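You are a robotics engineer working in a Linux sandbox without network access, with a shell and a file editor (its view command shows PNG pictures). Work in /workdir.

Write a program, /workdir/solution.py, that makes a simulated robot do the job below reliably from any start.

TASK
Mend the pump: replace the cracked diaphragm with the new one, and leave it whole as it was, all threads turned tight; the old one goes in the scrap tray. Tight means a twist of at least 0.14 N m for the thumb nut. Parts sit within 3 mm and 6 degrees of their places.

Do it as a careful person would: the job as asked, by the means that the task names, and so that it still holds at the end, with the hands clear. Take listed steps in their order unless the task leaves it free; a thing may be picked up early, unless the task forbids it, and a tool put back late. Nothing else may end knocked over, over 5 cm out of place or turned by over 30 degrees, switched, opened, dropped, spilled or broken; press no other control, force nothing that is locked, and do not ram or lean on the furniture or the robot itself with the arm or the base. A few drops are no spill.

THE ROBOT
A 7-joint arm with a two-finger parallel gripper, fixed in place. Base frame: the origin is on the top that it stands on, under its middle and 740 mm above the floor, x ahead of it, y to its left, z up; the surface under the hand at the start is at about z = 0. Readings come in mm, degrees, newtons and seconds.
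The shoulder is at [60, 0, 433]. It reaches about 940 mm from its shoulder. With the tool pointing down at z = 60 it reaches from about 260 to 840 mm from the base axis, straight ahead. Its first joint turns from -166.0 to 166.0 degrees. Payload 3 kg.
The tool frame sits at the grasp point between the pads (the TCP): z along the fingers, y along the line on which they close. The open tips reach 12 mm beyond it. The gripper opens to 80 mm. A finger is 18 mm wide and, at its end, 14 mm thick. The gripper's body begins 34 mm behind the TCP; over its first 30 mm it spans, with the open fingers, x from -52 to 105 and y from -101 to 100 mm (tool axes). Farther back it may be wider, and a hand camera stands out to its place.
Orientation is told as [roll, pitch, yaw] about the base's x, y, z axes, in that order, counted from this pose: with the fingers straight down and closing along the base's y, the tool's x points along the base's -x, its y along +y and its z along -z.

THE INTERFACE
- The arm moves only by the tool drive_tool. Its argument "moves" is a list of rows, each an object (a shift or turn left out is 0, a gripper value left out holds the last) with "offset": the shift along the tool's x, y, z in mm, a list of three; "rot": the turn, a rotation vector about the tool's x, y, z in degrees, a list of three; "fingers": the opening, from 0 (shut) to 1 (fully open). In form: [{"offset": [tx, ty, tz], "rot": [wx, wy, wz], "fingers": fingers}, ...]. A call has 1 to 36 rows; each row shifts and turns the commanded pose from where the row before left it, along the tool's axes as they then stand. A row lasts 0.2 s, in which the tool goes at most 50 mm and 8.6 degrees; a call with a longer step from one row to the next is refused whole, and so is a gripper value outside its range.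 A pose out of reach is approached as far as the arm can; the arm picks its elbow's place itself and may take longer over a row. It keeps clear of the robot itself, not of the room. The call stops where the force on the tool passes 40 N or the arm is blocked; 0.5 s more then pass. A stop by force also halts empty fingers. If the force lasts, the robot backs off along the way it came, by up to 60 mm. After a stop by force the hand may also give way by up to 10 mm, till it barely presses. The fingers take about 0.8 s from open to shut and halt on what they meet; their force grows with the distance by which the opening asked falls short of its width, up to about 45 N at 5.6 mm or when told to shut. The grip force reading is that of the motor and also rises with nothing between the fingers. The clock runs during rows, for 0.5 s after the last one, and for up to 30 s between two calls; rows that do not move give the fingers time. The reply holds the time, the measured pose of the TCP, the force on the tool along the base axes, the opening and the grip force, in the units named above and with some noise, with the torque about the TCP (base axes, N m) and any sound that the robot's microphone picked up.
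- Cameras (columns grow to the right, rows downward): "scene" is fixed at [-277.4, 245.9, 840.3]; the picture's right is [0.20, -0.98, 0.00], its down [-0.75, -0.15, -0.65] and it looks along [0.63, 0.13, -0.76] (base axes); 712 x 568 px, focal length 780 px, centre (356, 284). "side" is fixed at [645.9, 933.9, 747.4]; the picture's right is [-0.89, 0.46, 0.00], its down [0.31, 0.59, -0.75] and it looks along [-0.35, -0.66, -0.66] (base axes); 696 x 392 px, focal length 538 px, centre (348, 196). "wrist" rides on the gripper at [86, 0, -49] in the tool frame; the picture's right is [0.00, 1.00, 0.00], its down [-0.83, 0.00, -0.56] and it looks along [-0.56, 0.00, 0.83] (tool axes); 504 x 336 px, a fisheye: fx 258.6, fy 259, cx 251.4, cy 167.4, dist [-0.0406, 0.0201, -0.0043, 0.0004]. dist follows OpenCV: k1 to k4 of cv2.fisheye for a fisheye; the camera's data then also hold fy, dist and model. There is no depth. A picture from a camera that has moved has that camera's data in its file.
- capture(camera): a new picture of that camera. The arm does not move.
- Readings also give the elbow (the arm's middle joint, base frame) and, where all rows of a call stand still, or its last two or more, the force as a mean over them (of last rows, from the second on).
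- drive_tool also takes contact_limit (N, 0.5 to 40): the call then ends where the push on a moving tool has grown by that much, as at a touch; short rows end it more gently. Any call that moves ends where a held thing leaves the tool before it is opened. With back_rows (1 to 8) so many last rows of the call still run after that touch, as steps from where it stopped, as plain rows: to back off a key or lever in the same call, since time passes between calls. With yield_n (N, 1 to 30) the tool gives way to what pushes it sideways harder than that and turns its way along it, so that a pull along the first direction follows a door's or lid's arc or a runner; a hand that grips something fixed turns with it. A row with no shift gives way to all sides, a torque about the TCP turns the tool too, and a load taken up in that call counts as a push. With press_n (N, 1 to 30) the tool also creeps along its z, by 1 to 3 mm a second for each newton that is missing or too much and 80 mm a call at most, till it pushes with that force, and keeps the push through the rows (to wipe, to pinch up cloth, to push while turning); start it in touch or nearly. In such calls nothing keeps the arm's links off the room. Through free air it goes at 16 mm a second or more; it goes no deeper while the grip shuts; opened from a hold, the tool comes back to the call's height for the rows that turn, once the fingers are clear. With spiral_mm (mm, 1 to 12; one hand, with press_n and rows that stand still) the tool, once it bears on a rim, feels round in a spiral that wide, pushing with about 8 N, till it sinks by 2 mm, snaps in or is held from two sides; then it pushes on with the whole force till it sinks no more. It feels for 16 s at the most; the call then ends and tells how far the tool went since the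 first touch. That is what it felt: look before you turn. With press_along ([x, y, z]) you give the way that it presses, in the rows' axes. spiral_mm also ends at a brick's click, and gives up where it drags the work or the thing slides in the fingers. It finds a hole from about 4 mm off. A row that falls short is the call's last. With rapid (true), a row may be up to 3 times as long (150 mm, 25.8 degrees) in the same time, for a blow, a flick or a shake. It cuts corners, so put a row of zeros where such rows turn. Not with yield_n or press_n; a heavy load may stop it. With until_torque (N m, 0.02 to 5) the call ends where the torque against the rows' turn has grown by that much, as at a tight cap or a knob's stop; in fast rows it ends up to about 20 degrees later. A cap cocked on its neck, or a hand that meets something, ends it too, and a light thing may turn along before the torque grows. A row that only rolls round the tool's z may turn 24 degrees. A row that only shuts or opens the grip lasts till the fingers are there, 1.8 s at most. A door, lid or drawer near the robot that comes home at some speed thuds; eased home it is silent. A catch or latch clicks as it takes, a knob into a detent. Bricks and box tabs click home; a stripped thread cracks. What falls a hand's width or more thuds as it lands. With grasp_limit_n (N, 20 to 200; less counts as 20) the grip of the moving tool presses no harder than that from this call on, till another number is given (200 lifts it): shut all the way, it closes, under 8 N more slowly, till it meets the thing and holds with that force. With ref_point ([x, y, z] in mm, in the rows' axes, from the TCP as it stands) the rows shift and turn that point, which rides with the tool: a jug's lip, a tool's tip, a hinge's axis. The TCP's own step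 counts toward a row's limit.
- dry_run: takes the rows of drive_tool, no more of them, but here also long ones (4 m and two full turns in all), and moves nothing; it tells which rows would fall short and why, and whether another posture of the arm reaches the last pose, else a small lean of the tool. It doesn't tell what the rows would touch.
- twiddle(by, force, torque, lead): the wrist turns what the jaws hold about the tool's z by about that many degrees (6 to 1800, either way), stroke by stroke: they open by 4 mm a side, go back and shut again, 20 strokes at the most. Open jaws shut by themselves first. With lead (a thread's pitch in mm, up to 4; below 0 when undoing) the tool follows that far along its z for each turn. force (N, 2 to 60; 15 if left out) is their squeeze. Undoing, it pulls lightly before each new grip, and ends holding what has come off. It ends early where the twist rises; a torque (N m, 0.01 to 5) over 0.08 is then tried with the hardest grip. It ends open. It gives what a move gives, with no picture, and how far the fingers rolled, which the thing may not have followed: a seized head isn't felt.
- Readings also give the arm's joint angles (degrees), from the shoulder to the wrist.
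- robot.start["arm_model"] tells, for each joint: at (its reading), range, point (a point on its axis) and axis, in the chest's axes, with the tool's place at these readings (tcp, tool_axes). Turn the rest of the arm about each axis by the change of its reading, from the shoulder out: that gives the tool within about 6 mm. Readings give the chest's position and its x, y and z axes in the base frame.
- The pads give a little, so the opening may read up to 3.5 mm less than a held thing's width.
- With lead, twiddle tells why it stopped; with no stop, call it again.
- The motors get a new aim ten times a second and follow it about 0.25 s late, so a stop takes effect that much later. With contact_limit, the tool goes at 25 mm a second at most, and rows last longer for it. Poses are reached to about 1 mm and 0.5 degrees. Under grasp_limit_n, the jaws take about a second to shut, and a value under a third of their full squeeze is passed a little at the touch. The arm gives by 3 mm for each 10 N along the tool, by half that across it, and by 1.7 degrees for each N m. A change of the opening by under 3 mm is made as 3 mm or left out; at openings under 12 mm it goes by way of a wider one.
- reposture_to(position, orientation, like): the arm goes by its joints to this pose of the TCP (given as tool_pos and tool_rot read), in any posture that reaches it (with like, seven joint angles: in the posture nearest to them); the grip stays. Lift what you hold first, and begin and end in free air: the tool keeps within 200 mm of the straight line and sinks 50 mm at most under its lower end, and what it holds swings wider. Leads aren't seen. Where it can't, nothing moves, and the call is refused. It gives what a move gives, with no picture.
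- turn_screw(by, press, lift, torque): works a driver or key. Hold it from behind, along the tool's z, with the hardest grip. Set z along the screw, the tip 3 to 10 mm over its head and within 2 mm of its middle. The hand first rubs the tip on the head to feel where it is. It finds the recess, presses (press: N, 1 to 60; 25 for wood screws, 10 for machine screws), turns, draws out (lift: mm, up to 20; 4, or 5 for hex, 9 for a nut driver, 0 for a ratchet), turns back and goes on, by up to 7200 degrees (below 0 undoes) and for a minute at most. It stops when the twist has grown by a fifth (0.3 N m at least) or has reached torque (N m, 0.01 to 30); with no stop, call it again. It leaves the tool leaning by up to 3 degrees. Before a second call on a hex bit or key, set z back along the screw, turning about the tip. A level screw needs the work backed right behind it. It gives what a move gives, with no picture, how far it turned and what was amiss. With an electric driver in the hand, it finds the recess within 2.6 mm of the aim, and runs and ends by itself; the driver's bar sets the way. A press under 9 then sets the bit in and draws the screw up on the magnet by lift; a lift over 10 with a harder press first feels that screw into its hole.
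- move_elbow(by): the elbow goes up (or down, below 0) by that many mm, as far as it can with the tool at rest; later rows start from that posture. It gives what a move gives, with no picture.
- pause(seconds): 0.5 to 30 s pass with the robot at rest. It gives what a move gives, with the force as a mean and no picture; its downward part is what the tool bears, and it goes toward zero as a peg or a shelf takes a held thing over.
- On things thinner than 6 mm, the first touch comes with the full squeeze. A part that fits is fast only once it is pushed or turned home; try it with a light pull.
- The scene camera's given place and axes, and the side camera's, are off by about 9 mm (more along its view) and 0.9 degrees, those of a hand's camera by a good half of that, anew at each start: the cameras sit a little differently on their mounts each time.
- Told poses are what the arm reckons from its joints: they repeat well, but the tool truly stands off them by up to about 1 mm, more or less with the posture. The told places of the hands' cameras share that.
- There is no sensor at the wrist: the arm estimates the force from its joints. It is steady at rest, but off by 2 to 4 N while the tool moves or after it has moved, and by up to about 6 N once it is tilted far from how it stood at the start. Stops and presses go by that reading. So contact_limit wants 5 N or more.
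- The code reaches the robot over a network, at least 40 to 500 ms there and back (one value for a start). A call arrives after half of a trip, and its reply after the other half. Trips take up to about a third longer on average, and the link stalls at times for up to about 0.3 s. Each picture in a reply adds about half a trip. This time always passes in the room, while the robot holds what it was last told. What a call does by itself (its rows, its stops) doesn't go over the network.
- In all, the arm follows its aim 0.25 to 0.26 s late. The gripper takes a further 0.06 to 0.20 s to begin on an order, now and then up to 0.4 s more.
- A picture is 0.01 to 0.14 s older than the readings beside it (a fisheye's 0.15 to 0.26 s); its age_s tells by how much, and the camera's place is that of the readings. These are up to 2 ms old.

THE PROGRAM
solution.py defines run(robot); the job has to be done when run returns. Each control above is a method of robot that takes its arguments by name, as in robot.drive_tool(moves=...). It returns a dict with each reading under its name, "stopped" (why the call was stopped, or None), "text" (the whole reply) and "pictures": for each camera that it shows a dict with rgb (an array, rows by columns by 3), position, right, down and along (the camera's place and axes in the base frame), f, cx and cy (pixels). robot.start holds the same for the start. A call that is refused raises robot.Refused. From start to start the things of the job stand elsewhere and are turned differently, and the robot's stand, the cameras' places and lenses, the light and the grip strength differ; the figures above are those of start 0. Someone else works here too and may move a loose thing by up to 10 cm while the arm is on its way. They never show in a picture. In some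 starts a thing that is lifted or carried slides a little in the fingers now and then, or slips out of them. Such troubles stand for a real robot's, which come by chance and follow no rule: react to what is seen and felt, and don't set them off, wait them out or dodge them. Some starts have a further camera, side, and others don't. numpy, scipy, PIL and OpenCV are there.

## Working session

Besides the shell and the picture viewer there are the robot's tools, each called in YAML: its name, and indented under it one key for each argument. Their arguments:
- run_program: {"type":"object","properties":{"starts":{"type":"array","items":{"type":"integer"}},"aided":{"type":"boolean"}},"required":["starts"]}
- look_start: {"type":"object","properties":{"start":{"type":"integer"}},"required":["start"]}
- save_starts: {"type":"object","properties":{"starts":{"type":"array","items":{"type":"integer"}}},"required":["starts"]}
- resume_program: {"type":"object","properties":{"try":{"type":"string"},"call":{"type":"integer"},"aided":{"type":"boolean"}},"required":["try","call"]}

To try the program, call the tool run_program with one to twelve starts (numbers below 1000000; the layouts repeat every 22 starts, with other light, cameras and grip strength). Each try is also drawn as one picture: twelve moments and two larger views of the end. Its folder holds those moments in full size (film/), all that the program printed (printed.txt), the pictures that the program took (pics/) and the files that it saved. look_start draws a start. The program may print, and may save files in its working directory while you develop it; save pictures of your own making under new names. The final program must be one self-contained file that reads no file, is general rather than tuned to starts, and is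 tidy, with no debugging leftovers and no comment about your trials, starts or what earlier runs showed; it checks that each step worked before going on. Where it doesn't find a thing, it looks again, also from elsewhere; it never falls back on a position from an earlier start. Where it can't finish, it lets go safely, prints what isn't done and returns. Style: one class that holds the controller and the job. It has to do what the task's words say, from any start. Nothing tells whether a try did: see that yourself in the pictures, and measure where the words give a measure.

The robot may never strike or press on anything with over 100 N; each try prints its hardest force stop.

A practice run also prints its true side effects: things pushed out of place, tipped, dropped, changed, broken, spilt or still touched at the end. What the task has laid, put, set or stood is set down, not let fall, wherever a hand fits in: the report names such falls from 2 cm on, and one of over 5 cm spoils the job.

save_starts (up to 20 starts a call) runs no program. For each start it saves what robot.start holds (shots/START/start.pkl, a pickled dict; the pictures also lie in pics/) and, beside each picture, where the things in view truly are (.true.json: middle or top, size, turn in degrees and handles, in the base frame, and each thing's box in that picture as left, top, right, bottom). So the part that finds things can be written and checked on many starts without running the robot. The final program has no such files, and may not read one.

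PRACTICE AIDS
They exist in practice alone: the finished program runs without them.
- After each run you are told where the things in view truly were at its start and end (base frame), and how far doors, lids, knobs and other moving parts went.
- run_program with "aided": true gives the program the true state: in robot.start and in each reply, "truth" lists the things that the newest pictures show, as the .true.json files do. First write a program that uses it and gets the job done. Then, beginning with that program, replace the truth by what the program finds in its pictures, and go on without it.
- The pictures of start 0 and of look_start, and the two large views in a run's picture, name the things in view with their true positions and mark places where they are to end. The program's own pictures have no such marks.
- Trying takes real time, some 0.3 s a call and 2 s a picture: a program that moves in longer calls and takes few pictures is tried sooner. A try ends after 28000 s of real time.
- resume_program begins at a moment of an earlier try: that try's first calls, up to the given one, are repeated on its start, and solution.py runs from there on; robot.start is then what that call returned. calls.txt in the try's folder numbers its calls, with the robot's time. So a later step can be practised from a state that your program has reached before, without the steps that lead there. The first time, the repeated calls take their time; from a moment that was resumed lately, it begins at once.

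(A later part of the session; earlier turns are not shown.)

```bash
cd /workdir && cat dev/sight.py dev/parts.py
```

```text
# ---------------------------------------------------------------- finding solids in pictures

# How far a fit is likely to shift and turn a pose, along and about the base's axes.
ON_A_TOP = (30, 30, 0, 0, 0, 30)
LOOSE = (10, 10, 4, 6, 6, 10)
ADRIFT = (15, 15, 15, 20, 20, 20)
STAND_REACH, NO_LIMIT = 290.0, 1000.0


def blobs(view, paint, known=()):
    """The middle pixel and the width in pixels of each patch of a paint that known bodies do not account for."""
    colour = cv2.GaussianBlur(view.colour, (0, 0), 0.8)
    if paint == 'black':
        mask = (colour[..., 0] < -0.23) & (np.abs(colour[..., 1:]).max(2) < 0.12)
    elif paint == 'white':
        bright = np.clip(128 + 250 * colour[..., 0], 0, 255).astype(np.uint8)
        mask = (bright > cv2.medianBlur(bright, 121) + 19.0) & (np.abs(colour[..., 1:]).max(2) < 0.12)
    else:
        hue, wanted = colour[..., 1:], np.array(COLOURS[paint][1:])
        strength = np.linalg.norm(hue, axis=2)
        mask = (strength > 0.6 * np.linalg.norm(wanted)) & (hue @ unit(wanted) > 0.975 * strength)
        mask &= (strength < 1.35 * np.linalg.norm(wanted)) & (colour[..., 0] > -0.6)
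        if paint == 'brass':
            mask &= hue @ unit(wanted) > hue @ unit(np.array(COLOURS['yellow'][1:]))
    if known and mask.any():
        scene, explained = joined([*known, *view.hand]), np.zeros_like(mask)
        rays = sight_lines(view, np.argwhere(mask)[:, ::-1])
        far, piece, _ = cast(scene, view.pose[:3, 3], rays)
        hit = np.array(PAINTS)[scene.paint[piece]]
        printed = (hit == 'paper') & (view.pose[2, 3] + far * rays[:, 2] > 35)
        explained[mask] = (piece >= 0) & ((hit == paint) | (hit == 'hand') | printed)
        mask &= ~ndimage.binary_dilation(explained, iterations=3)
    mask = cv2.morphologyEx(mask.astype(np.uint8), cv2.MORPH_CLOSE, np.ones((3, 3), np.uint8))
    _, _, stats, middles = cv2.connectedComponentsWithStats(mask)
    areas = stats[1:, cv2.CC_STAT_AREA]
    return [(middle, 2 * math.sqrt(area / math.pi)) for middle, area in zip(middles[1:], areas) if area >= 12]


def sized(view, place, pixels, across):
    """Tells whether a width in pixels is, at a place, within a range of mm."""
    return across[0] < pixels * np.linalg.norm(place - view.pose[:3, 3]) / view.focal[0] < across[1]


def patches(view, paint, z, across, known=()):
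    """Where patches of a paint and of a size lie, if they are at a height."""
    places = [(on_plane(view, pixel, z), width) for pixel, width in blobs(view, paint, known)]
    return [place for place, width in places if sized(view, place, width, across)]


def crossings(views, paint, across, known):
    """The points where two views' lines of sight to patches of a paint and of a size meet."""
    eyes, found = [view.pose[:3, 3] for view in views], []
    for pair in itertools.product(*(blobs(view, paint, known) for view in views)):
        a, b = (sight_lines(view, pixel) for view, (pixel, _) in zip(views, pair))
        far = np.linalg.lstsq(np.stack([a, -b], 1), eyes[1] - eyes[0], rcond=None)[0]
        p, q = eyes[0] + far[0] * a, eyes[1] + far[1] * b
        if (math.dist(p, q) < across[1] / 4 and -10 < p[2] < 175
                and all(sized(view, p, width, (0.7 * across[0], across[1])) for view, (_, width) in zip(views, pair))):
            found.append((p + q) / 2)
    return found


def best_shift(view, edges, reach):
    """The shift in pixels that lays the edges best on the picture, and how well."""
    if len(edges.pixel) < 12:
        return np.zeros(2), 0.0
    if not hasattr(view, 'slope'):
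        view.slope = np.stack(np.gradient(cv2.GaussianBlur(view.colour, (0, 0), 1.6), axis=(1, 0)), 2)
    few = slice(None, None, len(edges.pixel) // 160 + 1)
    steps = np.arange(-reach, reach + 1, 2)
    shifts = np.stack(np.meshgrid(steps, steps), -1).reshape(-1, 2)
    at = np.clip(np.rint(edges.pixel[few]).astype(int)[:, None] + shifts, 0, np.array(view.colour.shape[1::-1]) - 1)
    wanted = edges.change[few] / (edges.change[few] ** 2).sum(1, keepdims=True)
    match = np.einsum('nsjk,nj,nk->ns', view.slope[at[..., 1], at[..., 0]], edges.normal[few], wanted, optimize=True)
    score = np.clip(match / 0.12, -0.5, 1).mean(0)
    return shifts[score.argmax()], score.max()


def halfway(view, pixels, normals):
    """Moves pixels on blurred edges along their normals to where the light is halfway between that of both sides."""
    steps = np.arange(-2, 2.1, 0.5)
    light = sample(view.light, pixels[:, None] + steps[:, None] * normals[:, None])
    gain = light - light[:, :1]
    share = np.einsum('nsk,nk->ns', gain, gain[:, -1]) / np.maximum((gain[:, -1:] ** 2).sum(2), 1e-6)
    off = 2.25 - 0.5 * np.clip(share, -0.2, 1.2).sum(1)
    return pixels + np.clip(off, -1.5, 1.5)[:, None] * normals


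def trace(view, edges, reach, shift=(0, 0)):
    """For each edge: the pixel along its normal where the picture shows its change of colour, and how clearly."""
    steps = np.arange(-reach - 3, reach + 3.1, 0.5)
    colours = sample(view.colour, (edges.pixel + shift)[:, None] + steps[:, None] * edges.normal[:, None])
    signal = np.einsum('nsk,nk->ns', colours, edges.change / (edges.change ** 2).sum(1, keepdims=True))
    rise = 6.0 * ndimage.gaussian_filter1d(signal, 1.6, axis=1, order=1, mode='nearest')
    peak = 6 + (np.sqrt(np.maximum(rise, 0)) * (1 - 0.3 * (steps / reach) ** 2))[:, 6:-6].argmax(1)
    before, at, after = (rise[np.arange(len(peak)), peak + k] for k in (-1, 0, 1))
    fine = np.clip(0.5 * (before - after) / np.minimum(before - 2 * at + after, -1e-6), -1, 1)
    pixels = edges.pixel + shift + (steps[peak] + 0.5 * fine)[:, None] * edges.normal
    return halfway(view, pixels, edges.normal), np.clip(2.5 * at - 0.25, 0, 1)


def fit(views, body, pose, around=(), freedom=ON_A_TOP, reaches=(5, 3, 2), mount_freedom=(0,) * 6, roam=0):
    """Fits a body's pose, and on request the camera's mount, to the edges in views.

    The freedoms are the likely shifts and turns in mm and degrees. The score is the share of edges that are borne out;
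    the weight also counts how many they are.
    """
    sigma = np.array([*freedom, *mount_freedom], float)
    free = np.flatnonzero(sigma)

    def unpack(values):
        x = np.zeros(12)
        x[free] = values
        moved = frame(turn=x[3:6]) @ pose
        moved[:3, 3] = pose[:3, 3] + x[:3]
        return moved, frame(x[6:9], x[9:])

    def gaps(values):
        moved, mount = unpack(values)
        return np.concatenate([((to_pixels(view, apply(inverse(view.pose @ mount) @ moved, edges.point)) - target)
                                * edges.normal).sum(1) for view, edges, target, _ in traces])

    values, score = np.zeros(len(free)), 0.0
    for reach in reaches:
        moved, mount = unpack(values)
        traces = []
        for view in views:
            edges = visible_edges(Record(**{**vars(view), 'pose': view.pose @ mount}), body, moved, around)
            shift = best_shift(view, edges, roam)[0] if roam else (0, 0)
            traces.append((view, edges, *trace(view, edges, reach, shift)))
        clear, roam = np.concatenate([t[3] for t in traces]), 0
        if len(clear) < 15:
            return Record(pose=moved, mount=mount, score=0.0, weight=0.0)
        values = least_squares(lambda v: np.concatenate([clear * gaps(v), v / sigma[free]]), values, loss='cauchy',
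                               f_scale=0.25 * reach, x_scale=sigma[free], max_nfev=12).x
        score = float(np.mean(clear * (np.abs(gaps(values)) < 1.5)))
    moved, mount = unpack(values)
    return Record(pose=moved, mount=mount, score=score, weight=max(0.0, score - 0.4) * len(clear))


def best_of(fits):
    return max(fits, key=lambda found: found.weight, default=Record(pose=None, score=0.0, weight=0.0))


def search(views, body, guesses, around=(), roam=14, freedom=ON_A_TOP):
    """The best fit of a body in one or two views, starting from rough guesses of its pose."""
    ranked = []
    for pose in guesses:
        merit, moves, place = 0.0, [], pose[:3, 3]
        for view in views:
            edges = visible_edges(view, body, pose, around)
            shift, score = best_shift(view, edges, roam)
            merit += score * len(edges.pixel) ** 0.4
            if score > 0:
                moves.append(on_plane(view, project(view, place) + shift, place[2]) - place)
        if merit > 0.5:
            ranked.append((merit, shifted(pose, np.mean(moves, 0))))
    ranked.sort(key=lambda entry: -entry[0])
    return best_of(fit(views, body, pose, around, freedom, roam=6 * (len(views) - 1))
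                   for _, pose in ranked[:4 * len(views)])


def pump_in(view):
    """The best fit of the whole pump in a view, found by its triangle of brass nuts."""
    guesses, side = [], STUD_CIRCLE * math.sqrt(3)
    for a, b in itertools.permutations(patches(view, 'brass', 139, (14, 48)), 2):
        if abs(np.linalg.norm(b - a) - side) < 12:
            middle = (a + b) / 2 + polar(STUD_CIRCLE / 2, bearing(b - a) + 90, -139)
            guesses += [level(middle, bearing(b - a) + turn) for turn in (0, 120, 240)]
    return search([view], PUMP, guesses, roam=8)


def bench_colours(view, points, around):
    """The colours at points of the bench, and which of the points the view shows."""
    eye = view.pose[:3, 3]
    flat = points.reshape(-1, 3)
    pixels = project(view, flat)
    shown = np.all((pixels > 2) & (pixels < 2 * view.centre - 2), axis=1)
    shown &= np.linalg.norm((pixels - view.centre) / view.focal, axis=1) < 1.0
    shown[shown] = cast(joined([*around, *view.hand]), eye, unit(flat[shown] - eye))[1] < 0
    return sample(view.colour, pixels).reshape(points.shape), shown.reshape(points.shape[:-1])


def free_bench(views, centre, around):
    """For each degree round a centre: how far plain bench goes, and how far off something tall and unknown stands."""
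    cell, extent = 4.0, 440.0
    steps = np.arange(-extent, extent + 1, cell)
    points = centre + np.stack([*np.meshgrid(steps, steps), np.zeros((len(steps),) * 2)], -1)
    seen, plain, coloured = (np.zeros(points.shape[:2], bool) for _ in range(3))
    for view in views:
        colour, shown = bench_colours(view, points, around)
        shown = ndimage.binary_erosion(shown, iterations=3)
        rough = np.linalg.norm(np.gradient(cv2.GaussianBlur(colour, (0, 0), 0.8), axis=(0, 1)), axis=(0, 3)) > 0.017
        hue = np.abs(colour[..., 1:]).max(2)
        seen |= shown
        plain |= shown & ~rough & (colour[..., 0] > -0.26) & (hue < 0.12)
        coloured |= shown & (hue > 0.14)
    for body, pose in around:
        shadow = 50 if body is TRAY else 28
        near = np.linalg.norm(points - pose[:3, 3] * [1, 1, 0], axis=2) < 150
        seen[near] &= distances(joined([(body, pose)]), points[near] + UP) > shadow
    radii = np.arange(92.0, extent, cell / 2)
    rays = np.array([polar(1, a)[:2] for a in range(360)])[:, None] * radii[:, None]
    column, row = np.rint((rays + extent) / cell).astype(int).transpose(2, 0, 1)
    barred = (seen & ~plain)[row, column]
    first, each = np.where(barred.any(1), barred.argmax(1), len(radii) - 1), np.arange(360)
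    low = ndimage.binary_dilation(coloured, iterations=5)[row, column][each, first] | ~barred.any(1)
    low |= np.linalg.norm(centre[:2] + rays[each, first], axis=1) < STAND_REACH
    limits = radii[first], np.where(low, NO_LIMIT, radii[first])
    return [ndimage.median_filter(limit, 9, mode='wrap') for limit in limits]


def margin(limits, centre, points):
    """How far within such limits round a centre each point lies."""
    x, y = np.moveaxis(points[..., :2] - centre[:2], -1, 0)
    return limits[np.rint(np.degrees(np.arctan2(y, x))).astype(int) % 360] - np.hypot(x, y)


def outline(limits, centre):
    """The points of the bench at such limits round a centre."""
    return centre + np.array([polar(limit, angle) for angle, limit in enumerate(limits)])


def leaflet_in(views, pump, walls, around):
    """The best fit of the leaflet in views, starting from the straight wall behind the pump."""
    x, y, _ = apply(inverse(pump), outline(walls, pump[:3, 3])[walls < NO_LIMIT]).T
    behind = np.abs(x) < 0.6 * y
    if behind.sum() < 15:
        return best_of([])
    slope, gap = np.polyfit(x[behind], y[behind], 1)
    foot = x[np.abs(y - slope * x - gap) < 12]
    middles = (foot.min(initial=0) + foot.max(initial=0)) / 2 + np.array([0, -25, 25])
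    guesses = [pump @ level((middle, gap + slope * middle + 15, 0), bearing((1, slope))) for middle in middles]
    return best_of(fit(views, LEAFLET, guess, around, reaches=(10, 6, 3, 2)) for guess in guesses)


def resting_poses(item, place):
    """The ways in which a thing may lie on the bench with its middle over a place."""
    return [rested(item.body, level(place, yaw) @ frame(turn=(tip, 0, 0)) @ frame(-item.height / 2 * UP), 0)
            for tip in item.lies for yaw in (range(0, 360, 20) if tip % 180 else np.arange(0, item.repeat, 10))]


def any_poses(item, middle):
    """The ways in which a part may have lodged with its middle at a point."""
    turns = [(tip, 0, 0) for tip in item.lies if tip % 180 == 0]
    turns += [polar(tip, way) for tip in item.lodges for way in range(0, 360, 45)]
    return [frame(middle, turn) @ level(-item.height / 2 * UP, spin)
            for turn in turns for spin in np.arange(0, item.repeat, 24)]


def lodged(views, item, around):
    """Fits, in two views, of a part that lies on or against other things."""
    others = joined(around)
    for middle in crossings(views, item.paint, item.across, around)[:4]:
        if distances(others, middle[None])[0] < item.elbow_room:
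            found = search(views, item.body, any_poses(item, middle), around, roam=10, freedom=ADRIFT)
            if found.score > 0 and distances(others, apply(found.pose, skeleton(item.body))).min() < 4:
                found.weight *= 0.8
                yield found


def squared(item, pose):
    """A found pose, freed of a slight tilt and counted in the way round that is nearest to the thing's last."""
    if tilt_of(pose) < 4:
        pose = level(pose[:3, 3], yaw_of(pose))
    if item.pose is None:
        return pose
    return pose @ frame(turn=item.repeat * round(wrap(yaw_of(item.pose) - yaw_of(pose)) / item.repeat) * UP)


def face_up(item):
    """The thing's pose, or if it lies upside down the frame that has its z out of the other face."""
    return item.pose if tilt_of(item.pose) < 90 else item.pose @ frame(item.height * UP, (0, 180, 0))


def correction(item, pose, seen):
    """The shift and the turn about the vertical that bring a thing's pose to where it is seen."""
    if item.body is not NUT:
        spin = wrap(yaw_of(seen) - yaw_of(pose))
    else:
        spin = wrap(bearing(seen[:3, 2]) - bearing(pose[:3, 2])) if 30 < tilt_of(pose) < 150 else 0.0
    before, after = (apply(p, (NUT_HEAD if item.body is NUT else item.height / 2) * UP) for p in (pose, seen))
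    if abs(after[2] - before[2]) < 1.5:
        after[2] = before[2]
    return level(after, spin) @ frame(-before)


# ---------------------------------------------------------------- the things, each with its origin amid its underside

LUGS = (90.0, 210.0, 330.0)
STUD_CIRCLE, NUT_HEAD = 40.0, 21.0


def lugged(paint, height, holes=True):
    """The pieces of a round plate with a lug for each stud."""
    pieces = [rod(paint, (0, 0, 0), 28.4, height)]
    for a in LUGS:
        pieces += [rod(paint, polar(STUD_CIRCLE, a), 7.5, height), block(paint, polar(32, a), 6, 5.2, height, a)]
        if holes:
            pieces += [rod('hole', polar(STUD_CIRCLE, a, z), 3.1, 0.05) for z in (-0.05, height)]
    return pieces


def diaphragm(paint):
    return solid(lugged(paint, 12) + [rod('white', polar(15, a + 180, 12), 7.3, 0.3) for a in LUGS])


NUT = solid([rod('brass', (0, 0, 0), 5.75, 16.2), rod('brass', (0, 0, 16.2), 12.3, 9.8)]
            + [rod('hole', (0, 0, z), 2.1, 0.05) for z in (-0.05, 26)])
RING = solid([rod('orange', (0, 0, 0), 27, 4.6), rod('hand', (0, 0, 4.6), 23, 0.02)])
BARE_VALVE = solid(lugged('white', 12.2) + [rod('white', (0, 0, 12.2), 19, 4.45)]
                   + [rod('black', polar(12, a + 180, 16.65), 4.8, 0.05) for a in LUGS])
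VALVE = joined([(BARE_VALVE, frame()), (RING, frame(12 * UP))])
HEAD = solid(lugged('black', 8) + [rod('black', (0, 0, 8), 23.3, 12.3), rod('black', (0, 0, 8), 21, 15)]
             + [rod('slate', (s * 22, 0, 14.7), 5.5, 24, (0, s * 90, 0)) for s in (-1, 1)]
             + [block('grey', (0, 0, 23), 13, 1.8, 0.05)])
MOTOR = solid([block('grey', (0, 0, 0), 70, 55, 5), rod('grey', (0, 0, 5), 36, 10), rod('black', (0, 0, 15), 29, 50)]
              + [(p, shifted(q, 65 * UP), s, r) for p, q, s, r in lugged('grey', 15, False)]
              + [rod('grey', polar(STUD_CIRCLE, a, 80), 2.5, 45) for a in LUGS])
OLD, NEW = diaphragm('brown'), diaphragm('blue')
TRAY = solid([block('yellow', (0, 0, 0), 75, 65, 4)] + [block('yellow', (s * 73, 0, 0), 2, 65, 28) for s in (-1, 1)]
             + [block('yellow', (0, s * 63, 0), 75, 2, 28) for s in (-1, 1)])
LEAFLET = solid([('paper', frame(turn=(-28, 0, 0)), (210, 1.5, 301), False), block('hand', (0, 72, 0), 208, 70, 2)])
PUMP = joined([(MOTOR, frame()), (OLD, frame(80 * UP)), (VALVE, frame(92 * UP)), (HEAD, frame(109 * UP))]
              + [(NUT, frame(polar(STUD_CIRCLE, a, 118))) for a in LUGS])


@functools.lru_cache(maxsize=32)
def hand(opening):
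    """The gripper with its wrist and camera, in the tool's frame."""
    pieces = [block('hand', (0, 0, -100), 32, 102, 66), block('hand', (-39, 0, -100), 14, 18, 66),
              block('hand', (0, 0, -250), 46, 46, 150), block('hand', (87, 0, -66), 19, 15, 32),
              block('hand', (50, 0, -70), 19, 10, 16)]
    for side in (-1, 1):
        pieces += [block('hand', (0, side * (opening / 2 + 7), -12), 9, 7, 24),
                   block('hand', (0, side * (opening / 2 + 17), -34), 11, 13, 22)]
    return solid(pieces)


def thing(name, body, paint, across, height, **traits):
    """Something loose on the bench, and what is known of where it is.

    The paint is that of the patch that gives it away, and across is the least and the most width of that patch.
    """
    usual = dict(
        seat=None,                      # the height of its underside in the whole pump
        repeat=120.0,                   # the turn after which it looks the same
        lies=(0, 180),                  # the tilts at which it comes to rest on a top
        lodges=(18, 38, 60, 142, 162),  # further tilts, on or against other things
        sure=0.72,                      # the score of a fit that needs no second look
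        width=56.0,                     # between the fingers
        grip=14.2,                      # the height of the TCP over its underside
        sinks=0.0,                      # how far it drops into its seat once let go
        elbow_room=57.0)                # the radius of bench that it needs
    state = dict(
        pose=None,
        astray=False,                   # its pose is no more than a guess
        fell=False,                     # it has left the hand without being set down
        shunned=[])                     # grips that have failed
    return Record(name=name, body=body, paint=paint, across=across, height=height, **{**usual, **traits}, **state)
```

```bash
cd /workdir && sed -n 560,600p dev/job.py; cat dev/motion.py dev/dbg.py dev/sh.py dev/res.py dev/build.sh dev/odd.py; cat /tmp/ed.py; cat /tmp/t51.py
```

```text
    def lift_off(self):
        """Draws the held part back until it is clear of the studs or of what it lay among."""
        bottom = (self.aim @ self.grip)[2, 3]
        way = 35.0 if tilt_of(self.aim) < 172 else max(12.0, STUD_TIP + 6 - bottom if bottom > 60 else 0)
        free = self.feel(backed(self.aim, way), 25, step=5)
        if self.dropped():
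            return False
        if free:
            self.held.shunned.clear()
        else:
            self.let_go()
        return free

    def let_go(self):
        """Opens the fingers and leaves the held part where it is."""
        part = self.held
        part.pose, part.astray, part.fell, self.held = self.tool @ self.grip, True, False, None
        self.fingers(self.width + 10)
        self.move(shifted(self.aim, 16 * UP), step=8)
        self.rise()

    def set_down(self, tool, top):
        """Lowers the held part onto a top at a pose of the tool and lets go; tells whether it did."""
        if not self.travel(raised(tool, tool[2, 3] + 32)):
            return False
        self.measure_grip()
        tool = self.lowered(tool, top)
        self.move(shifted(tool, 14 * UP), step=10)
        if not self.dropped():
            self.feel(shifted(tool, -6 * UP), 6, step=3)
        if self.held is None or self.dropped() or self.tool[2, 3] > tool[2, 3] + 9:
            return False
        part = self.held
        self.let_go()
        part.pose, part.astray = level((*part.pose[:2, 3], top), yaw_of(part.pose)), tilt_of(part.pose) > 8
        return True

    def turn_over(self, tool):
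        """Stands the held part on edge and lays it over, so that its lug swivels between the fingers."""
        if not self.travel(shifted(tool, 14 * UP)):
            return
# ---------------------------------------------------------------- ways for the hand

SHOULDER = np.array([60.0, 0.0, 433.0])
CRUISE, LOFTY = 190.0, 380.0             # heights of the TCP for crossing the bench and for looking over it
WRIST_MIDDLE, WRIST_SPAN = -45.0, 136.0  # the middle of the last joint's range, and how far it goes either way
ARM_RADIUS = 66.0


def azimuth(place):
    return bearing(place[:2] - SHOULDER[:2])


def easy_yaw(place):
    """The tool's yaw that puts the last joint in the middle of its range."""
    return azimuth(place) - WRIST_MIDDLE


def wrist_strain(pose):
    """How far from the middle of its range a pose puts the last joint."""
    return wrap(yaw_of(pose) - easy_yaw(pose[:3, 3]))


def wrist_offset(pose):
    """How far out from the shoulder the wrist is, and how far above it."""
    wrist = apply(pose, (0, 0, -210)) - SHOULDER
    return math.hypot(*wrist[:2]) - 88, wrist[2]


def forearm(pose):
    """The middles of balls that about cover the wrist and the forearm, which bulges to its left."""
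    hub, axis = apply(pose, (0, 0, -210)), pose[:3, 2]
    span, out = math.dist(hub, SHOULDER), unit(hub - SHOULDER)
    along = min(326.0, (326 ** 2 - 430 ** 2 + span ** 2) / (2 * span))
    back = unit(SHOULDER + along * out + (80 + math.sqrt(326 ** 2 - along ** 2)) * unit(UP - out[2] * out) - hub)
    left = unit(np.cross(axis, back))
    wrist = hub + 88 * np.cross(left, axis)
    return np.array([hub - 25 * axis, wrist, wrist + 70 * left, wrist + 100 * back + 55 * left,
                     wrist + 200 * back + 20 * left])


def raised(pose, z):
    """The pose at another height, drawn away from the base as far as the folded elbow needs."""
    pose = shifted(pose, (z - pose[2, 3]) * UP)
    out, up = wrist_offset(pose)
    return shifted(pose, polar(max(0.0, math.sqrt(max(0.0, 205 ** 2 - up ** 2)) - out), azimuth(pose[:3, 3])))


def way_down(pose, top, step=40):
    """Poses from a height down to a pose."""
    return [raised(pose, z) for z in np.arange(top, max(60, pose[2, 3] + 4), -step)] + [pose]


def backed(tool, by):
    """The tool's pose, drawn back along its fingers."""
    return tool @ frame(-by * UP)


def rows_along(poses, strain, step, swing=8.4):
    """Rows that lead through the poses, turning the way that keeps the last joint in its range."""
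    rows, last = [], poses[0]
    strains = [strain + wrap(wrist_strain(last) - strain)] + [wrist_strain(pose) for pose in poses[1:]]
    for start, goal, turn in zip(poses, poses[1:], np.diff(strains)):
        turn += wrap(azimuth(goal[:3, 3]) - azimuth(start[:3, 3]))
        rest, way = turn_between(frame(turn=turn * UP) @ start, goal), goal[:3, 3] - start[:3, 3]
        count = max(1, math.ceil(max(np.linalg.norm(way) / step, (abs(turn) + np.linalg.norm(rest)) / swing)))
        for share in np.arange(1, count + 1) / count:
            pose = frame(turn=share * turn * UP) @ start @ frame(turn=share * rest)
            pose[:3, 3] = start[:3, 3] + share * way
            rows.append({'offset': (inverse(last) @ pose)[:3, 3].tolist(), 'rot': turn_between(last, pose).tolist()})
            last = pose
    return rows


def roll(by, lead=0.0):
    """Rows that roll the tool round its z, following a thread's lead."""
    count = max(1, math.ceil(abs(by) / 24))
    return [{'rot': [0, 0, by / count], 'offset': [0, 0, lead * by / count / 360]}] * count




import pickle, traceback, time
CLUMSY = 0.0
class Dbg(PumpRepair):
    def __init__(self, robot):
        self.logf = open('log.txt', 'w'); self.shots = []; self.depth = 0; self.drops = 0; self.rng = np.random.default_rng(sum(int(np.asarray(p['rgb'], float).sum()) for p in robot.start['pictures'].values()))
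        super().__init__(robot)
    def log(self, *a):
        print(f"{self.reply['time']:.0f}", ' ' * self.depth + ' '.join(str(x) for x in a), file=self.logf, flush=True)
    def reachable(self, pose, *further):
        ok = super().reachable(pose, *further)
        if not ok:
            self.nos = getattr(self, 'nos', 0) + 1
            if self.nos % 40 == 20: self.log('NO', self.nos, _d(pose), self.robot.dry_run(moves=self.rows_to([*self.way_to(pose), *further], 150, 40))['text'][:200])
        return ok
    lastw = None
    def fingers(self, opening):
        super().fingers(opening)
        if opening == 0: self.lastw = self.width
    def look(self):
        c = self.robot.capture(camera='wrist'); p = c['pictures']['wrist']
        view = make_view(p); view.pose = view.pose @ self.mount; view.hand = [(hand(self.width), self.tool)]
        q = {k: v for k, v in p.items() if k != 'rgb'}; q['png'] = cv2.imencode('.png', np.asarray(p['rgb']))[1]
        self.shots.append(dict(tag=f"{self.reply['time']:.0f}s", pic=q, tool=self.tool, w=self.width, mount=self.mount, pump=self.pump, truth=c.get('truth'),
                               poses=[i.pose for i in self.things], held=self.held and [i is self.held for i in self.things].index(True), names=[i.name for i in self.things], bare=self.valve.body is BARE_VALVE, grip=self.grip, limits=self.ground is not None and (self.ground, self.walls)))
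        view.n = len(self.shots) - 1
        return view
    def drive(self, rows, trust=0.5, **o):
        if CLUMSY and self.held is not None and not o and len(rows) > 4 and not any('fingers' in x for x in rows) and abs(rows[0].get('rot', [0, 0, 0])[2]) < 10 and self.rng.random() < CLUMSY and self.drops < 5:
            k = self.rng.integers(0, min(len(rows), 30) - 1); rows = [dict(x) for x in rows[:k + 3]] + [{}] * 2; rows[k]['fingers'] = (self.width + 8) / 80
            super().drive(rows, trust); super().drive([{'fingers': 0}]); self.log('CLUMSY', self.held.name, self.reply['tool_pos']); self.drops += 1
            return False
        ok = super().drive(rows, trust, **o); r = self.reply
        why = (r['stopped'] or 'SHORT').replace('the force on the tool', 'F').replace('stopped in ', '')
        if not ok: self.log('!', r['tool_pos'], round(r['tool_rot'][2]), 'w', r['gripper_width'], 'q', round(r['joint angles'][2]), round(r['joint angles'][6]), why[:20] if 'changed' in why or 'torque' in why else why[:60])
        for k in r:
            if 'sound' in k or 'hear' in k or 'micro' in k: self.log('SOUND', r[k])
        return ok
def _d(x):
    if isinstance(x, np.ndarray) and x.shape == (4, 4): return f"({x[0,3]:.1f},{x[1,3]:.1f},{x[2,3]:.1f} y{yaw_of(x):.1f} t{min(tilt_of(x),180-tilt_of(x)) if tilt_of(x)>150 else tilt_of(x):.1f}{'v' if tilt_of(x)>150 else ''})"
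    if isinstance(x, np.ndarray): return str(x.round().astype(int).tolist())
    if hasattr(x, 'name'): return x.name.split()[0]
    if hasattr(x, 'score'): return f"{x.score:.2f}{_d(x.pose)}"
    if isinstance(x, tuple): return ' '.join(map(_d, x))
    if isinstance(x, float): return f'{x:.0f}'
    if isinstance(x, list) and x and hasattr(x[0], 'colour'): return ''.join(map(_d, x))
    if hasattr(x, 'colour'): return f"#{getattr(x,'n','')}"
    return '' if x is None or callable(x) or isinstance(x, list) else str(x)
def _wrap(name, top):
    f = getattr(PumpRepair, name)
    def g(self, *a, **k):
        if top: self.log(name, *map(_d, a)); self.depth += 1
        try: r = f(self, *a, **k)
        finally: self.depth -= top
        more = ''
        if name == 'measure_grip': more = f"#{len(self.shots)-1} {_d(self.grip)} w{self.width}"
        if name == 'pull_test': more = f"F {self.reply['ft_force'][2]} z {self.tool[2,3]}"
        if name == 'survey': more = f"{_d(self.pump)} mount {self.mount[:3,3].round(1)}"
        if name == 'tighten': more = ' '
        if name == 'pick' and not r: more = f'w{self.lastw}'
        if name == 'dropped' and not r: return r
        if name == 'locate': more = _d(a[0].pose)
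        if name == 'at_home': more = _d(self.lastfit)
        if not top or more or r is False: self.log(name + '=', *([] if top else map(_d, a)), _d(r), more)
        return r
    setattr(Dbg, name, g)
for _n in 'turn_over survey unscrew bring pick park scrap thread_on screw_on start_nut tighten unwind set_down withdraw'.split(): _wrap(_n, 1)
for _n in 'locate recognise measure_grip best_grip at_home pull_test dropped'.split(): _wrap(_n, 0)
_fit = fit
def fit(*a, **k):
    Dbg.lastfit = _fit(*a, **k); return Dbg.lastfit
def run(robot):
    job = Dbg(robot)
    try: job.work()
    except Exception: traceback.print_exc(file=job.logf); print(traceback.format_exc()[-300:])
    finally: job.logf.flush(); pickle.dump(job.shots, open('shots.pkl', 'wb'))
"""offline access to dbg shots: view(run,i), job(run,i)"""
import sys,pickle,cv2,numpy as np
sys.path.insert(0,'/workdir'); sys.path.insert(0,'/workdir/dev')
import solution as S
from solution import *
from mont import mont
from tools import load
np.set_printoptions(precision=2,suppress=True,linewidth=160)
_c={}
def shots(run):
    if run not in _c: _c[run]=pickle.load(open(f'/workdir/runs/{run}/shots.pkl','rb'))
    return _c[run]
def view(run,i):
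    s=shots(run)[i]; p=dict(s['pic']); p['rgb']=cv2.imdecode(p['png'],1); v=make_view(p); v.rgb=p['rgb']
    v.pose=v.pose@s['mount']; v.hand=[(hand(s['w']),s['tool'])]; v.s=s; return v
class R:
    Refused=KeyError
    def dry_run(s,moves): return dict(text='ok')
def job(run,i):
    s=shots(run)[i]; r=R(); r.start=load(0)[0]; j=S.PumpRepair(r); j.pump=s['pump']; j.mount=s['mount']; j.tool=j.aim=s['tool']; j.width=s['w']
    for t,p in zip(j.things if 'names' in s else [t for t in j.things if t is not j.ring],s['poses']): t.pose=p
    if s.get('bare'): j.valve.body=BARE_VALVE
    j.held=None if s['held'] is None else j.things[s['held']]; j.grip=s['grip']; j.look=lambda:view(run,i)
    j.ground,j.walls=s.get('limits') or (np.full(360,400.),np.full(360,1e3)); return j
def desc(p): return None if p is None else f"{p[:3,3].round(1)} yaw {yaw_of(p):.1f} tilt {tilt_of(p):.1f}"
def show(v,body,pose,around=(),sc=4,margin=12):
    im=cv2.resize((255*(v.rgb/255.)**.7).astype(np.uint8),None,fx=sc,fy=sc,interpolation=cv2.INTER_CUBIC)
    e=visible_edges(v,body,pose,around); f=lambda u:(int(round((u[0]+.5)*sc-.5)),int(round((u[1]+.5)*sc-.5)))
    if not len(e.pixel): return im[:10,:10]
    t,c=trace(v,e,3)
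    for u,w,k in zip(e.pixel,t,c):
        if k>.3: cv2.circle(im,f(w),1,(255,0,0),-1)
        cv2.circle(im,f(u),1,(0,255,0) if k>.3 else (0,200,255),-1)
    a=np.maximum(e.pixel.min(0)-margin,0).astype(int)*sc; b=(e.pixel.max(0)+margin).astype(int)*sc
    return im[a[1]:b[1],a[0]:b[0]].copy()
if __name__=='__main__':
    run=sys.argv[1]; sc=float(sys.argv[3]); crop=eval(sys.argv[5]) if len(sys.argv)>5 else None; ims=[]
    for i in eval(sys.argv[2]):
        v=view(run,i); im=v.rgb if not crop else v.rgb[crop[1]:crop[3],crop[0]:crop[2]]
        im=cv2.resize(im,None,fx=sc,fy=sc,interpolation=cv2.INTER_CUBIC); cv2.putText(im,f"{i} {v.s['tag']}",(5,20),0,0.6,(255,255,0),2); ims.append(im)
    mont(ims,int(sys.argv[4]),'/workdir/v/m.png')
"""res.py 'python body' RUN:SHOT ... -> appends a resume harness to solution.py; the state is chosen by the robot's time"""
import sys,pickle,textwrap
body=sys.argv[1]; L=lambda x: None if x is None else x.round(4).tolist(); sts=[]
for a in sys.argv[2:]:
    run,i=a.split(':'); s=pickle.load(open(f'/workdir/runs/{run}/shots.pkl','rb'))[int(i)]
    sts.append(dict(t=float(s['tag'][:-1]),pump=L(s['pump']),mount=L(s['mount']),poses=[L(p) for p in s['poses']],limits=[L(x) for x in s['limits']],bare=s.get('bare')))
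open('/workdir/solution.py','a').write(f'''
_STS = {sts!r}
def _work(self):
    _ST = min(_STS, key=lambda s: abs(s['t'] - self.reply['time']))
    A = lambda x: None if x is None else np.array(x)
    self.pump, self.mount = A(_ST['pump']), A(_ST['mount']); self.ground, self.walls = map(A, _ST['limits'])
    for t, p in zip(self.things, _ST['poses']): t.pose = A(p)
    if _ST['bare']: self.valve.body = BARE_VALVE
    try:
{textwrap.indent(body,"        ")}
    except RuntimeError as e: print(e)
    self.withdraw()
Dbg.work = _work
''')
cd /workdir
cat dev/geom.py dev/solid.py dev/parts.py dev/sight.py dev/motion.py dev/job.py > solution.py
if [ "$1" = dev ]; then cat dev/dbg.py >> solution.py; else printf '\n\ndef run(robot):\n    PumpRepair(robot).work()\n' >> solution.py; fi
python3 -c "import solution"
"""irregular events of runs: odd.py PREFIX"""
import sys,glob,re,collections
for r in sorted(glob.glob(f'/workdir/runs/{sys.argv[1]}*')):
    L=open(r+'/log.txt').read().splitlines(); c=collections.Counter(l.split()[1] for l in L if len(l.split())>1)
    dry=open(r+'/calls.txt').read().count('dry_run')
    print('==',r.split('/')[-1],'picks',c['pick'],'parks',c['park'],'unwind',c['unwind'],'recog',c['recognise='],'dry',dry,'|',open(r+'/printed.txt').read().strip()[:70])
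    for l in L:
        if re.search(r'SHORT|dropped|CLUMSY|SOUND|(pick|grip|down|nut|tighten)= False|at_home.*False|blocked|passed|Error|File',l) or (' ! ' in l and not re.search('F changed|torque g|held thing',l)): print('  ',re.sub(' +',' ',l)[:120])
def sub(f,a,b):
    f='/workdir/dev/'+f; s=open(f).read(); assert s.count(a)==1,(f,a[:60],s.count(a)); open(f,'w').write(s.replace(a,b))
def between(f,a,b,new):
    f='/workdir/dev/'+f; s=open(f).read(); assert s.count(a)==1,(f,a,s.count(a)); i=s.index(a); k=s.index(b,i) if b else len(s); open(f,'w').write(s[:i]+new+s[k:])
import sys,glob,os,re,pickle,numpy as np
for r in sorted(glob.glob('runs/034_*')+glob.glob('runs/032_*')+glob.glob('runs/026_*')):
    S_=pickle.load(open(r+'/shots.pkl','rb')); L=open(r+'/log.txt').read()
    leaf=S_[-1]['poses'][-1] is not None
    out=[]
    for m in re.finditer(r'^(\d+) tighten (\d+)\n((?:.*!.*\n)*)',L,re.M):
        st=re.findall(r'^(\d+) .*row (\d+): the torque',m[3],re.M)
        out.append(' '.join(f'{int(t)-int(m[1])}s/r{k}' for t,k in st))
    z=[(t['name'][:5],round([t[k] for k in t if 'middle' in k or 'centre' in k][0][2],2)) for t in (S_[-1]['truth'] or []) if 'nut' in t['name'] or 'head' in t['name']]
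    print(os.path.basename(r),'leaf' if leaf else 'NOLEAF',' | '.join(out),[b for a,b in z])
print(S_[-1]['truth'][0])
```

```bash
cd /workdir && ls runs | tail -30; cat runs/036_*/log.txt | tail -80
```

```text
028_start54
029_start54
030_start63
031_start65
032_start66
032_start67
032_start68
032_start70
032_start73
032_start74
032_start77
032_start79
032_start80
032_start82
032_start86
033_start73
034_start83
034_start84
034_start85
034_start88
034_start89
034_start91
034_start93
034_start94
034_start95
034_start97
034_start98
034_start99
035_start91
036_start91
734 330.0 [0.0, 0.08, 0.08, 0.02, 0.04, -0.02, 0.06, 0.11, 0.25, 0.22, 0.06, 0.25] 
    [-138, -162, 173, 150, 125, 101, 78, 58, 38, 17, 9, 8] 
    [23.9, 23.9, 23.9, 23.9, 23.9, 23.9, 23.9, 23.7, 23.7, 23.7, 24.1, 24.1] 34.8
757 330.0 [0.02, 0.19, 0.18, 0.03, 0.2, 0.28, 0.29, 0.07, -0.01, 0.15, 0.07, 0.16] 
    [8, 7, 7, 6, 6, 6, 5, 4, 4, 4, 3, 3] 
    [24.1, 24.1, 23.7, 23.7, 23.9, 24.1, 23.9, 23.7, 23.7, 24.1, 24.1, 23.8] 34.8
781 330.0 [0.1, 0.33, 0.12, 0.14, 0.31, 0.22, 0.39, 0.12, 0.08, 0.03, 0.4, 0.28] 
    [3, 2, 2, 1, 1, 1, 0, 0, 0, -1, -1, -2] 
    [24.1, 23.8, 23.7, 23.8, 24.1, 23.9, 23.7, 23.7, 23.9, 24.1, 23.9, 23.7] 35.3
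804 330.0 [0.07, 0.32, 0.02, 0.17, 0.15, 0.25, 0.28, 0.05, 0.17, 0.24, 0.29, 0.0] 
    [-2, -2, -2, -2, -3, -3, -4, -4, -4, -5, -5, -5] 
    [23.9, 23.7, 23.7, 24.1, 24.1, 23.8, 23.7, 23.8, 24.1, 23.9, 23.7, 23.7] 35.0
838 90.0 [0.06, -0.06, 0.17, 0.22, 0.19, 0.23, 0.13, -0.04, 0.11, 0.32, 0.42, 0.06] 
    [-128, -132, -132, -132, -132, -132, -132, -132, -132, -132, -132, -132] 
    [23.9, 23.7, 23.9, 24.1, 23.9, 23.7, 23.7, 23.9, 24.1, 23.9, 23.7, 23.7] 35.3
862 90.0 [-0.05, 0.28, 0.03, 0.07, 0.37, 0.36, 0.13, 0.06, 0.13, 0.24, 0.25, 0.13] 
    [-132, -132, -132, -132, -132, -132, -132, -132, -132, -132, -132, -132] 
    [23.7, 23.7, 23.9, 24.1, 23.9, 23.7, 23.7, 23.9, 24.1, 23.9, 23.7, 23.7] 35.2
885 90.0 [0.06, 0.0, 0.02, 0.25, 0.24, 0.27, 0.15, 0.1, 0.18, 0.09, 0.39, 0.07] 
    [-132, -132, -132, -132, -132, -132, -132, -132, -132, -132, -132, -132] 
    [23.5, 23.4, 23.7, 23.9, 23.8, 23.4, 23.4, 23.7, 23.9, 23.8, 23.4, 23.4] 34.5
908 90.0 [0.06, 0.01, 0.11, 0.19, 0.22, 0.34, 0.16, 0.05, 0.17, 0.3, 0.31, 0.17] 
    [-132, -132, -132, -132, -132, -132, -132, -132, -132, -132, -132, -132] 
    [23.7, 23.7, 23.9, 24.1, 23.9, 23.7, 23.7, 23.9, 24.1, 23.9, 23.7, 23.7] 35.0
914 withdraw
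```

```bash
cd /workdir; grep -l twiddle runs/*/calls.txt | head; cat runs/035_*/log.txt | tail -60
```

```text
runs/011_start5/calls.txt
runs/012_start5/calls.txt
runs/015_start16/calls.txt
runs/015_start4/calls.txt
729 90.0 [0.15, 0.02, -0.05, 0.1, 0.0, 0.04, 0.17, 0.02, 0.04, -0.1, 0.06, 0.03] held 0.03 open 0.04 0.05
753 90.0 [0.13, -0.05, 0.03, 0.1, 0.05, -0.02, 0.07, 0.14, 0.05, 0.41, 0.23, -0.02] held -0.02 open 0.07 0.07
778 90.0 [-0.02, 0.01, 0.12, 0.34, 0.32, 0.13, 0.25, 0.23, 0.39, -0.01, 0.11, 0.2] held 0.19 open 0.08 0.07
806 210.0 [0.1, 0.13, 0.09, 0.17, 0.11, 0.15, 0.2, 0.11, 0.17, 0.25, 0.17, 0.18] held 0.14 open 0.08 0.07
831 210.0 [0.0, 0.3, 0.35, 0.29, 0.17, 0.18, 0.27, 0.43, 0.25, -0.07, 0.28, 0.14] held 0.15 open -0.12 -0.13
855 210.0 [0.09, 0.35, 0.38, 0.04, 0.17, 0.12, 0.35, 0.4, -0.03, -0.11, 0.22, 0.17] held 0.15 open -0.11 -0.11
883 330.0 [0.08, -0.03, 0.07, 0.03, 0.05, 0.14, 0.02, 0.07, 0.02, 0.05, 0.06, 0.1] held 0.09 open 0.0 0.01
907 330.0 [0.01, 0.14, 0.05, 0.42, 0.35, 0.17, 0.2, 0.4, 0.27, 0.28, -0.05, 0.26] held 0.21 open 0.08 0.09
933 330.0 [0.04, 0.01, 0.23, 0.34, 0.48, 0.15, 0.13, 0.08, 0.33, 0.37, 0.19, 0.11] held 0.09 open 0.11 0.11
937 time: 937.3
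tool_pos: [433.1, 297.0, 147.6]
tool_rot: [-0.3, -0.1, -144.8]
ft_force: [0.6, 0.1, -1.3]
wrist_torque: [0.12, 0.13, 0.0]
gripper_width: 34.0
grip_force: 0.2
joint angles: [-19.0, 36.9, 50.2, 135.8, -58.0, 32.6, -136.8]
elbow: [299.9, -14.9, 654.2]
joints allow a turn about the tool's z of: [340.0, -80.0]
chest position: [-0.1, -0.0, 433.1]
chest axes: [[1.0, 0.0, 0.0], [0.0, 1.0, 0.0], [0.0, 0.0, 1.0]]
937 withdraw
```

```bash
cd /workdir && head -c 1500 runs/034_start91/calls.txt; echo; grep -h "grip_force" runs/035_*/log.txt | head -2; ls runs/034_start91 runs/034_start91/film | head -40; grep -l SOUND runs/*/log.txt | head -30
```

```text
1 4.2 s drive_tool
2 4.3 s capture
3 6.2 s drive_tool
4 6.3 s capture
5 8.2 s drive_tool
6 8.4 s capture
7 12.5 s drive_tool
8 12.6 s capture
9 16.5 s drive_tool
10 16.6 s capture
11 20.5 s drive_tool
12 20.6 s capture
13 27.1 s drive_tool
14 28.5 s drive_tool
15 30.1 s drive_tool
16 36.5 s drive_tool
17 42.9 s drive_tool
18 49.1 s drive_tool
19 55.6 s drive_tool
20 62.0 s drive_tool
21 68.4 s drive_tool
22 74.8 s drive_tool
23 81.0 s drive_tool
24 82.1 s drive_tool
25 85.5 s drive_tool
26 86.3 s drive_tool
27 87.5 s drive_tool
28 88.7 s drive_tool
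29 88.8 s capture
30 89.2 s dry_run
31 93.4 s drive_tool
32 93.5 s capture
33 95.2 s drive_tool
34 95.3 s capture
35 96.7 s drive_tool
36 98.6 s drive_tool
37 99.7 s drive_tool
38 101.1 s drive_tool
39 102.7 s drive_tool
40 103.7 s drive_tool
41 103.8 s capture
42 104.8 s drive_tool
43 109.0 s drive_tool
44 110.4 s drive_tool
45 116.8 s drive_tool
46 123.0 s drive_tool
47 129.6 s drive_tool
48 136.2 s drive_tool
49 142.4 s drive_tool
50 148.7 s drive_tool
51 154.9 s drive_tool
52 161.1 s drive_tool
53 162.1 s drive_tool
54 165.6 s drive_tool
55 166.4 s drive_tool
56 167.6 s drive_tool
57 168.9 s drive_tool
58 169.0 s capture
59 169.3 s dry_run
60 173.5 s drive_tool
61 173.6 s capture
62 175.4 s drive_tool
63 175.6 s capture
64 176.9 s drive_tool
65 178.9 s drive_tool
66 179.9 s drive_tool
67 181.3 s drive_tool
68 182.9 s drive_tool
69 184.0 s drive_tool
70 184.1 s capture
71 185.8 s drive_tool
72 185.9 s capture
73 187.5 s drive_to
grip_force: 0.2
runs/034_start91:
calls.txt
film
film.png
log.txt
pics
printed.txt
shots.pkl
solution.py

runs/034_start91/film:
00_0s.png
01_43s.png
02_68s.png
03_105s.png
04_130s.png
05_198s.png
06_250s.png
07_346s.png
08_427s.png
09_597s.png
10_703s.png
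11_779s.png
runs/016_start16/log.txt
runs/017_start13/log.txt
runs/017_start16/log.txt
runs/018_start11/log.txt
runs/025_start9/log.txt
runs/026_start19/log.txt
runs/027_start48/log.txt
runs/032_start73/log.txt
```

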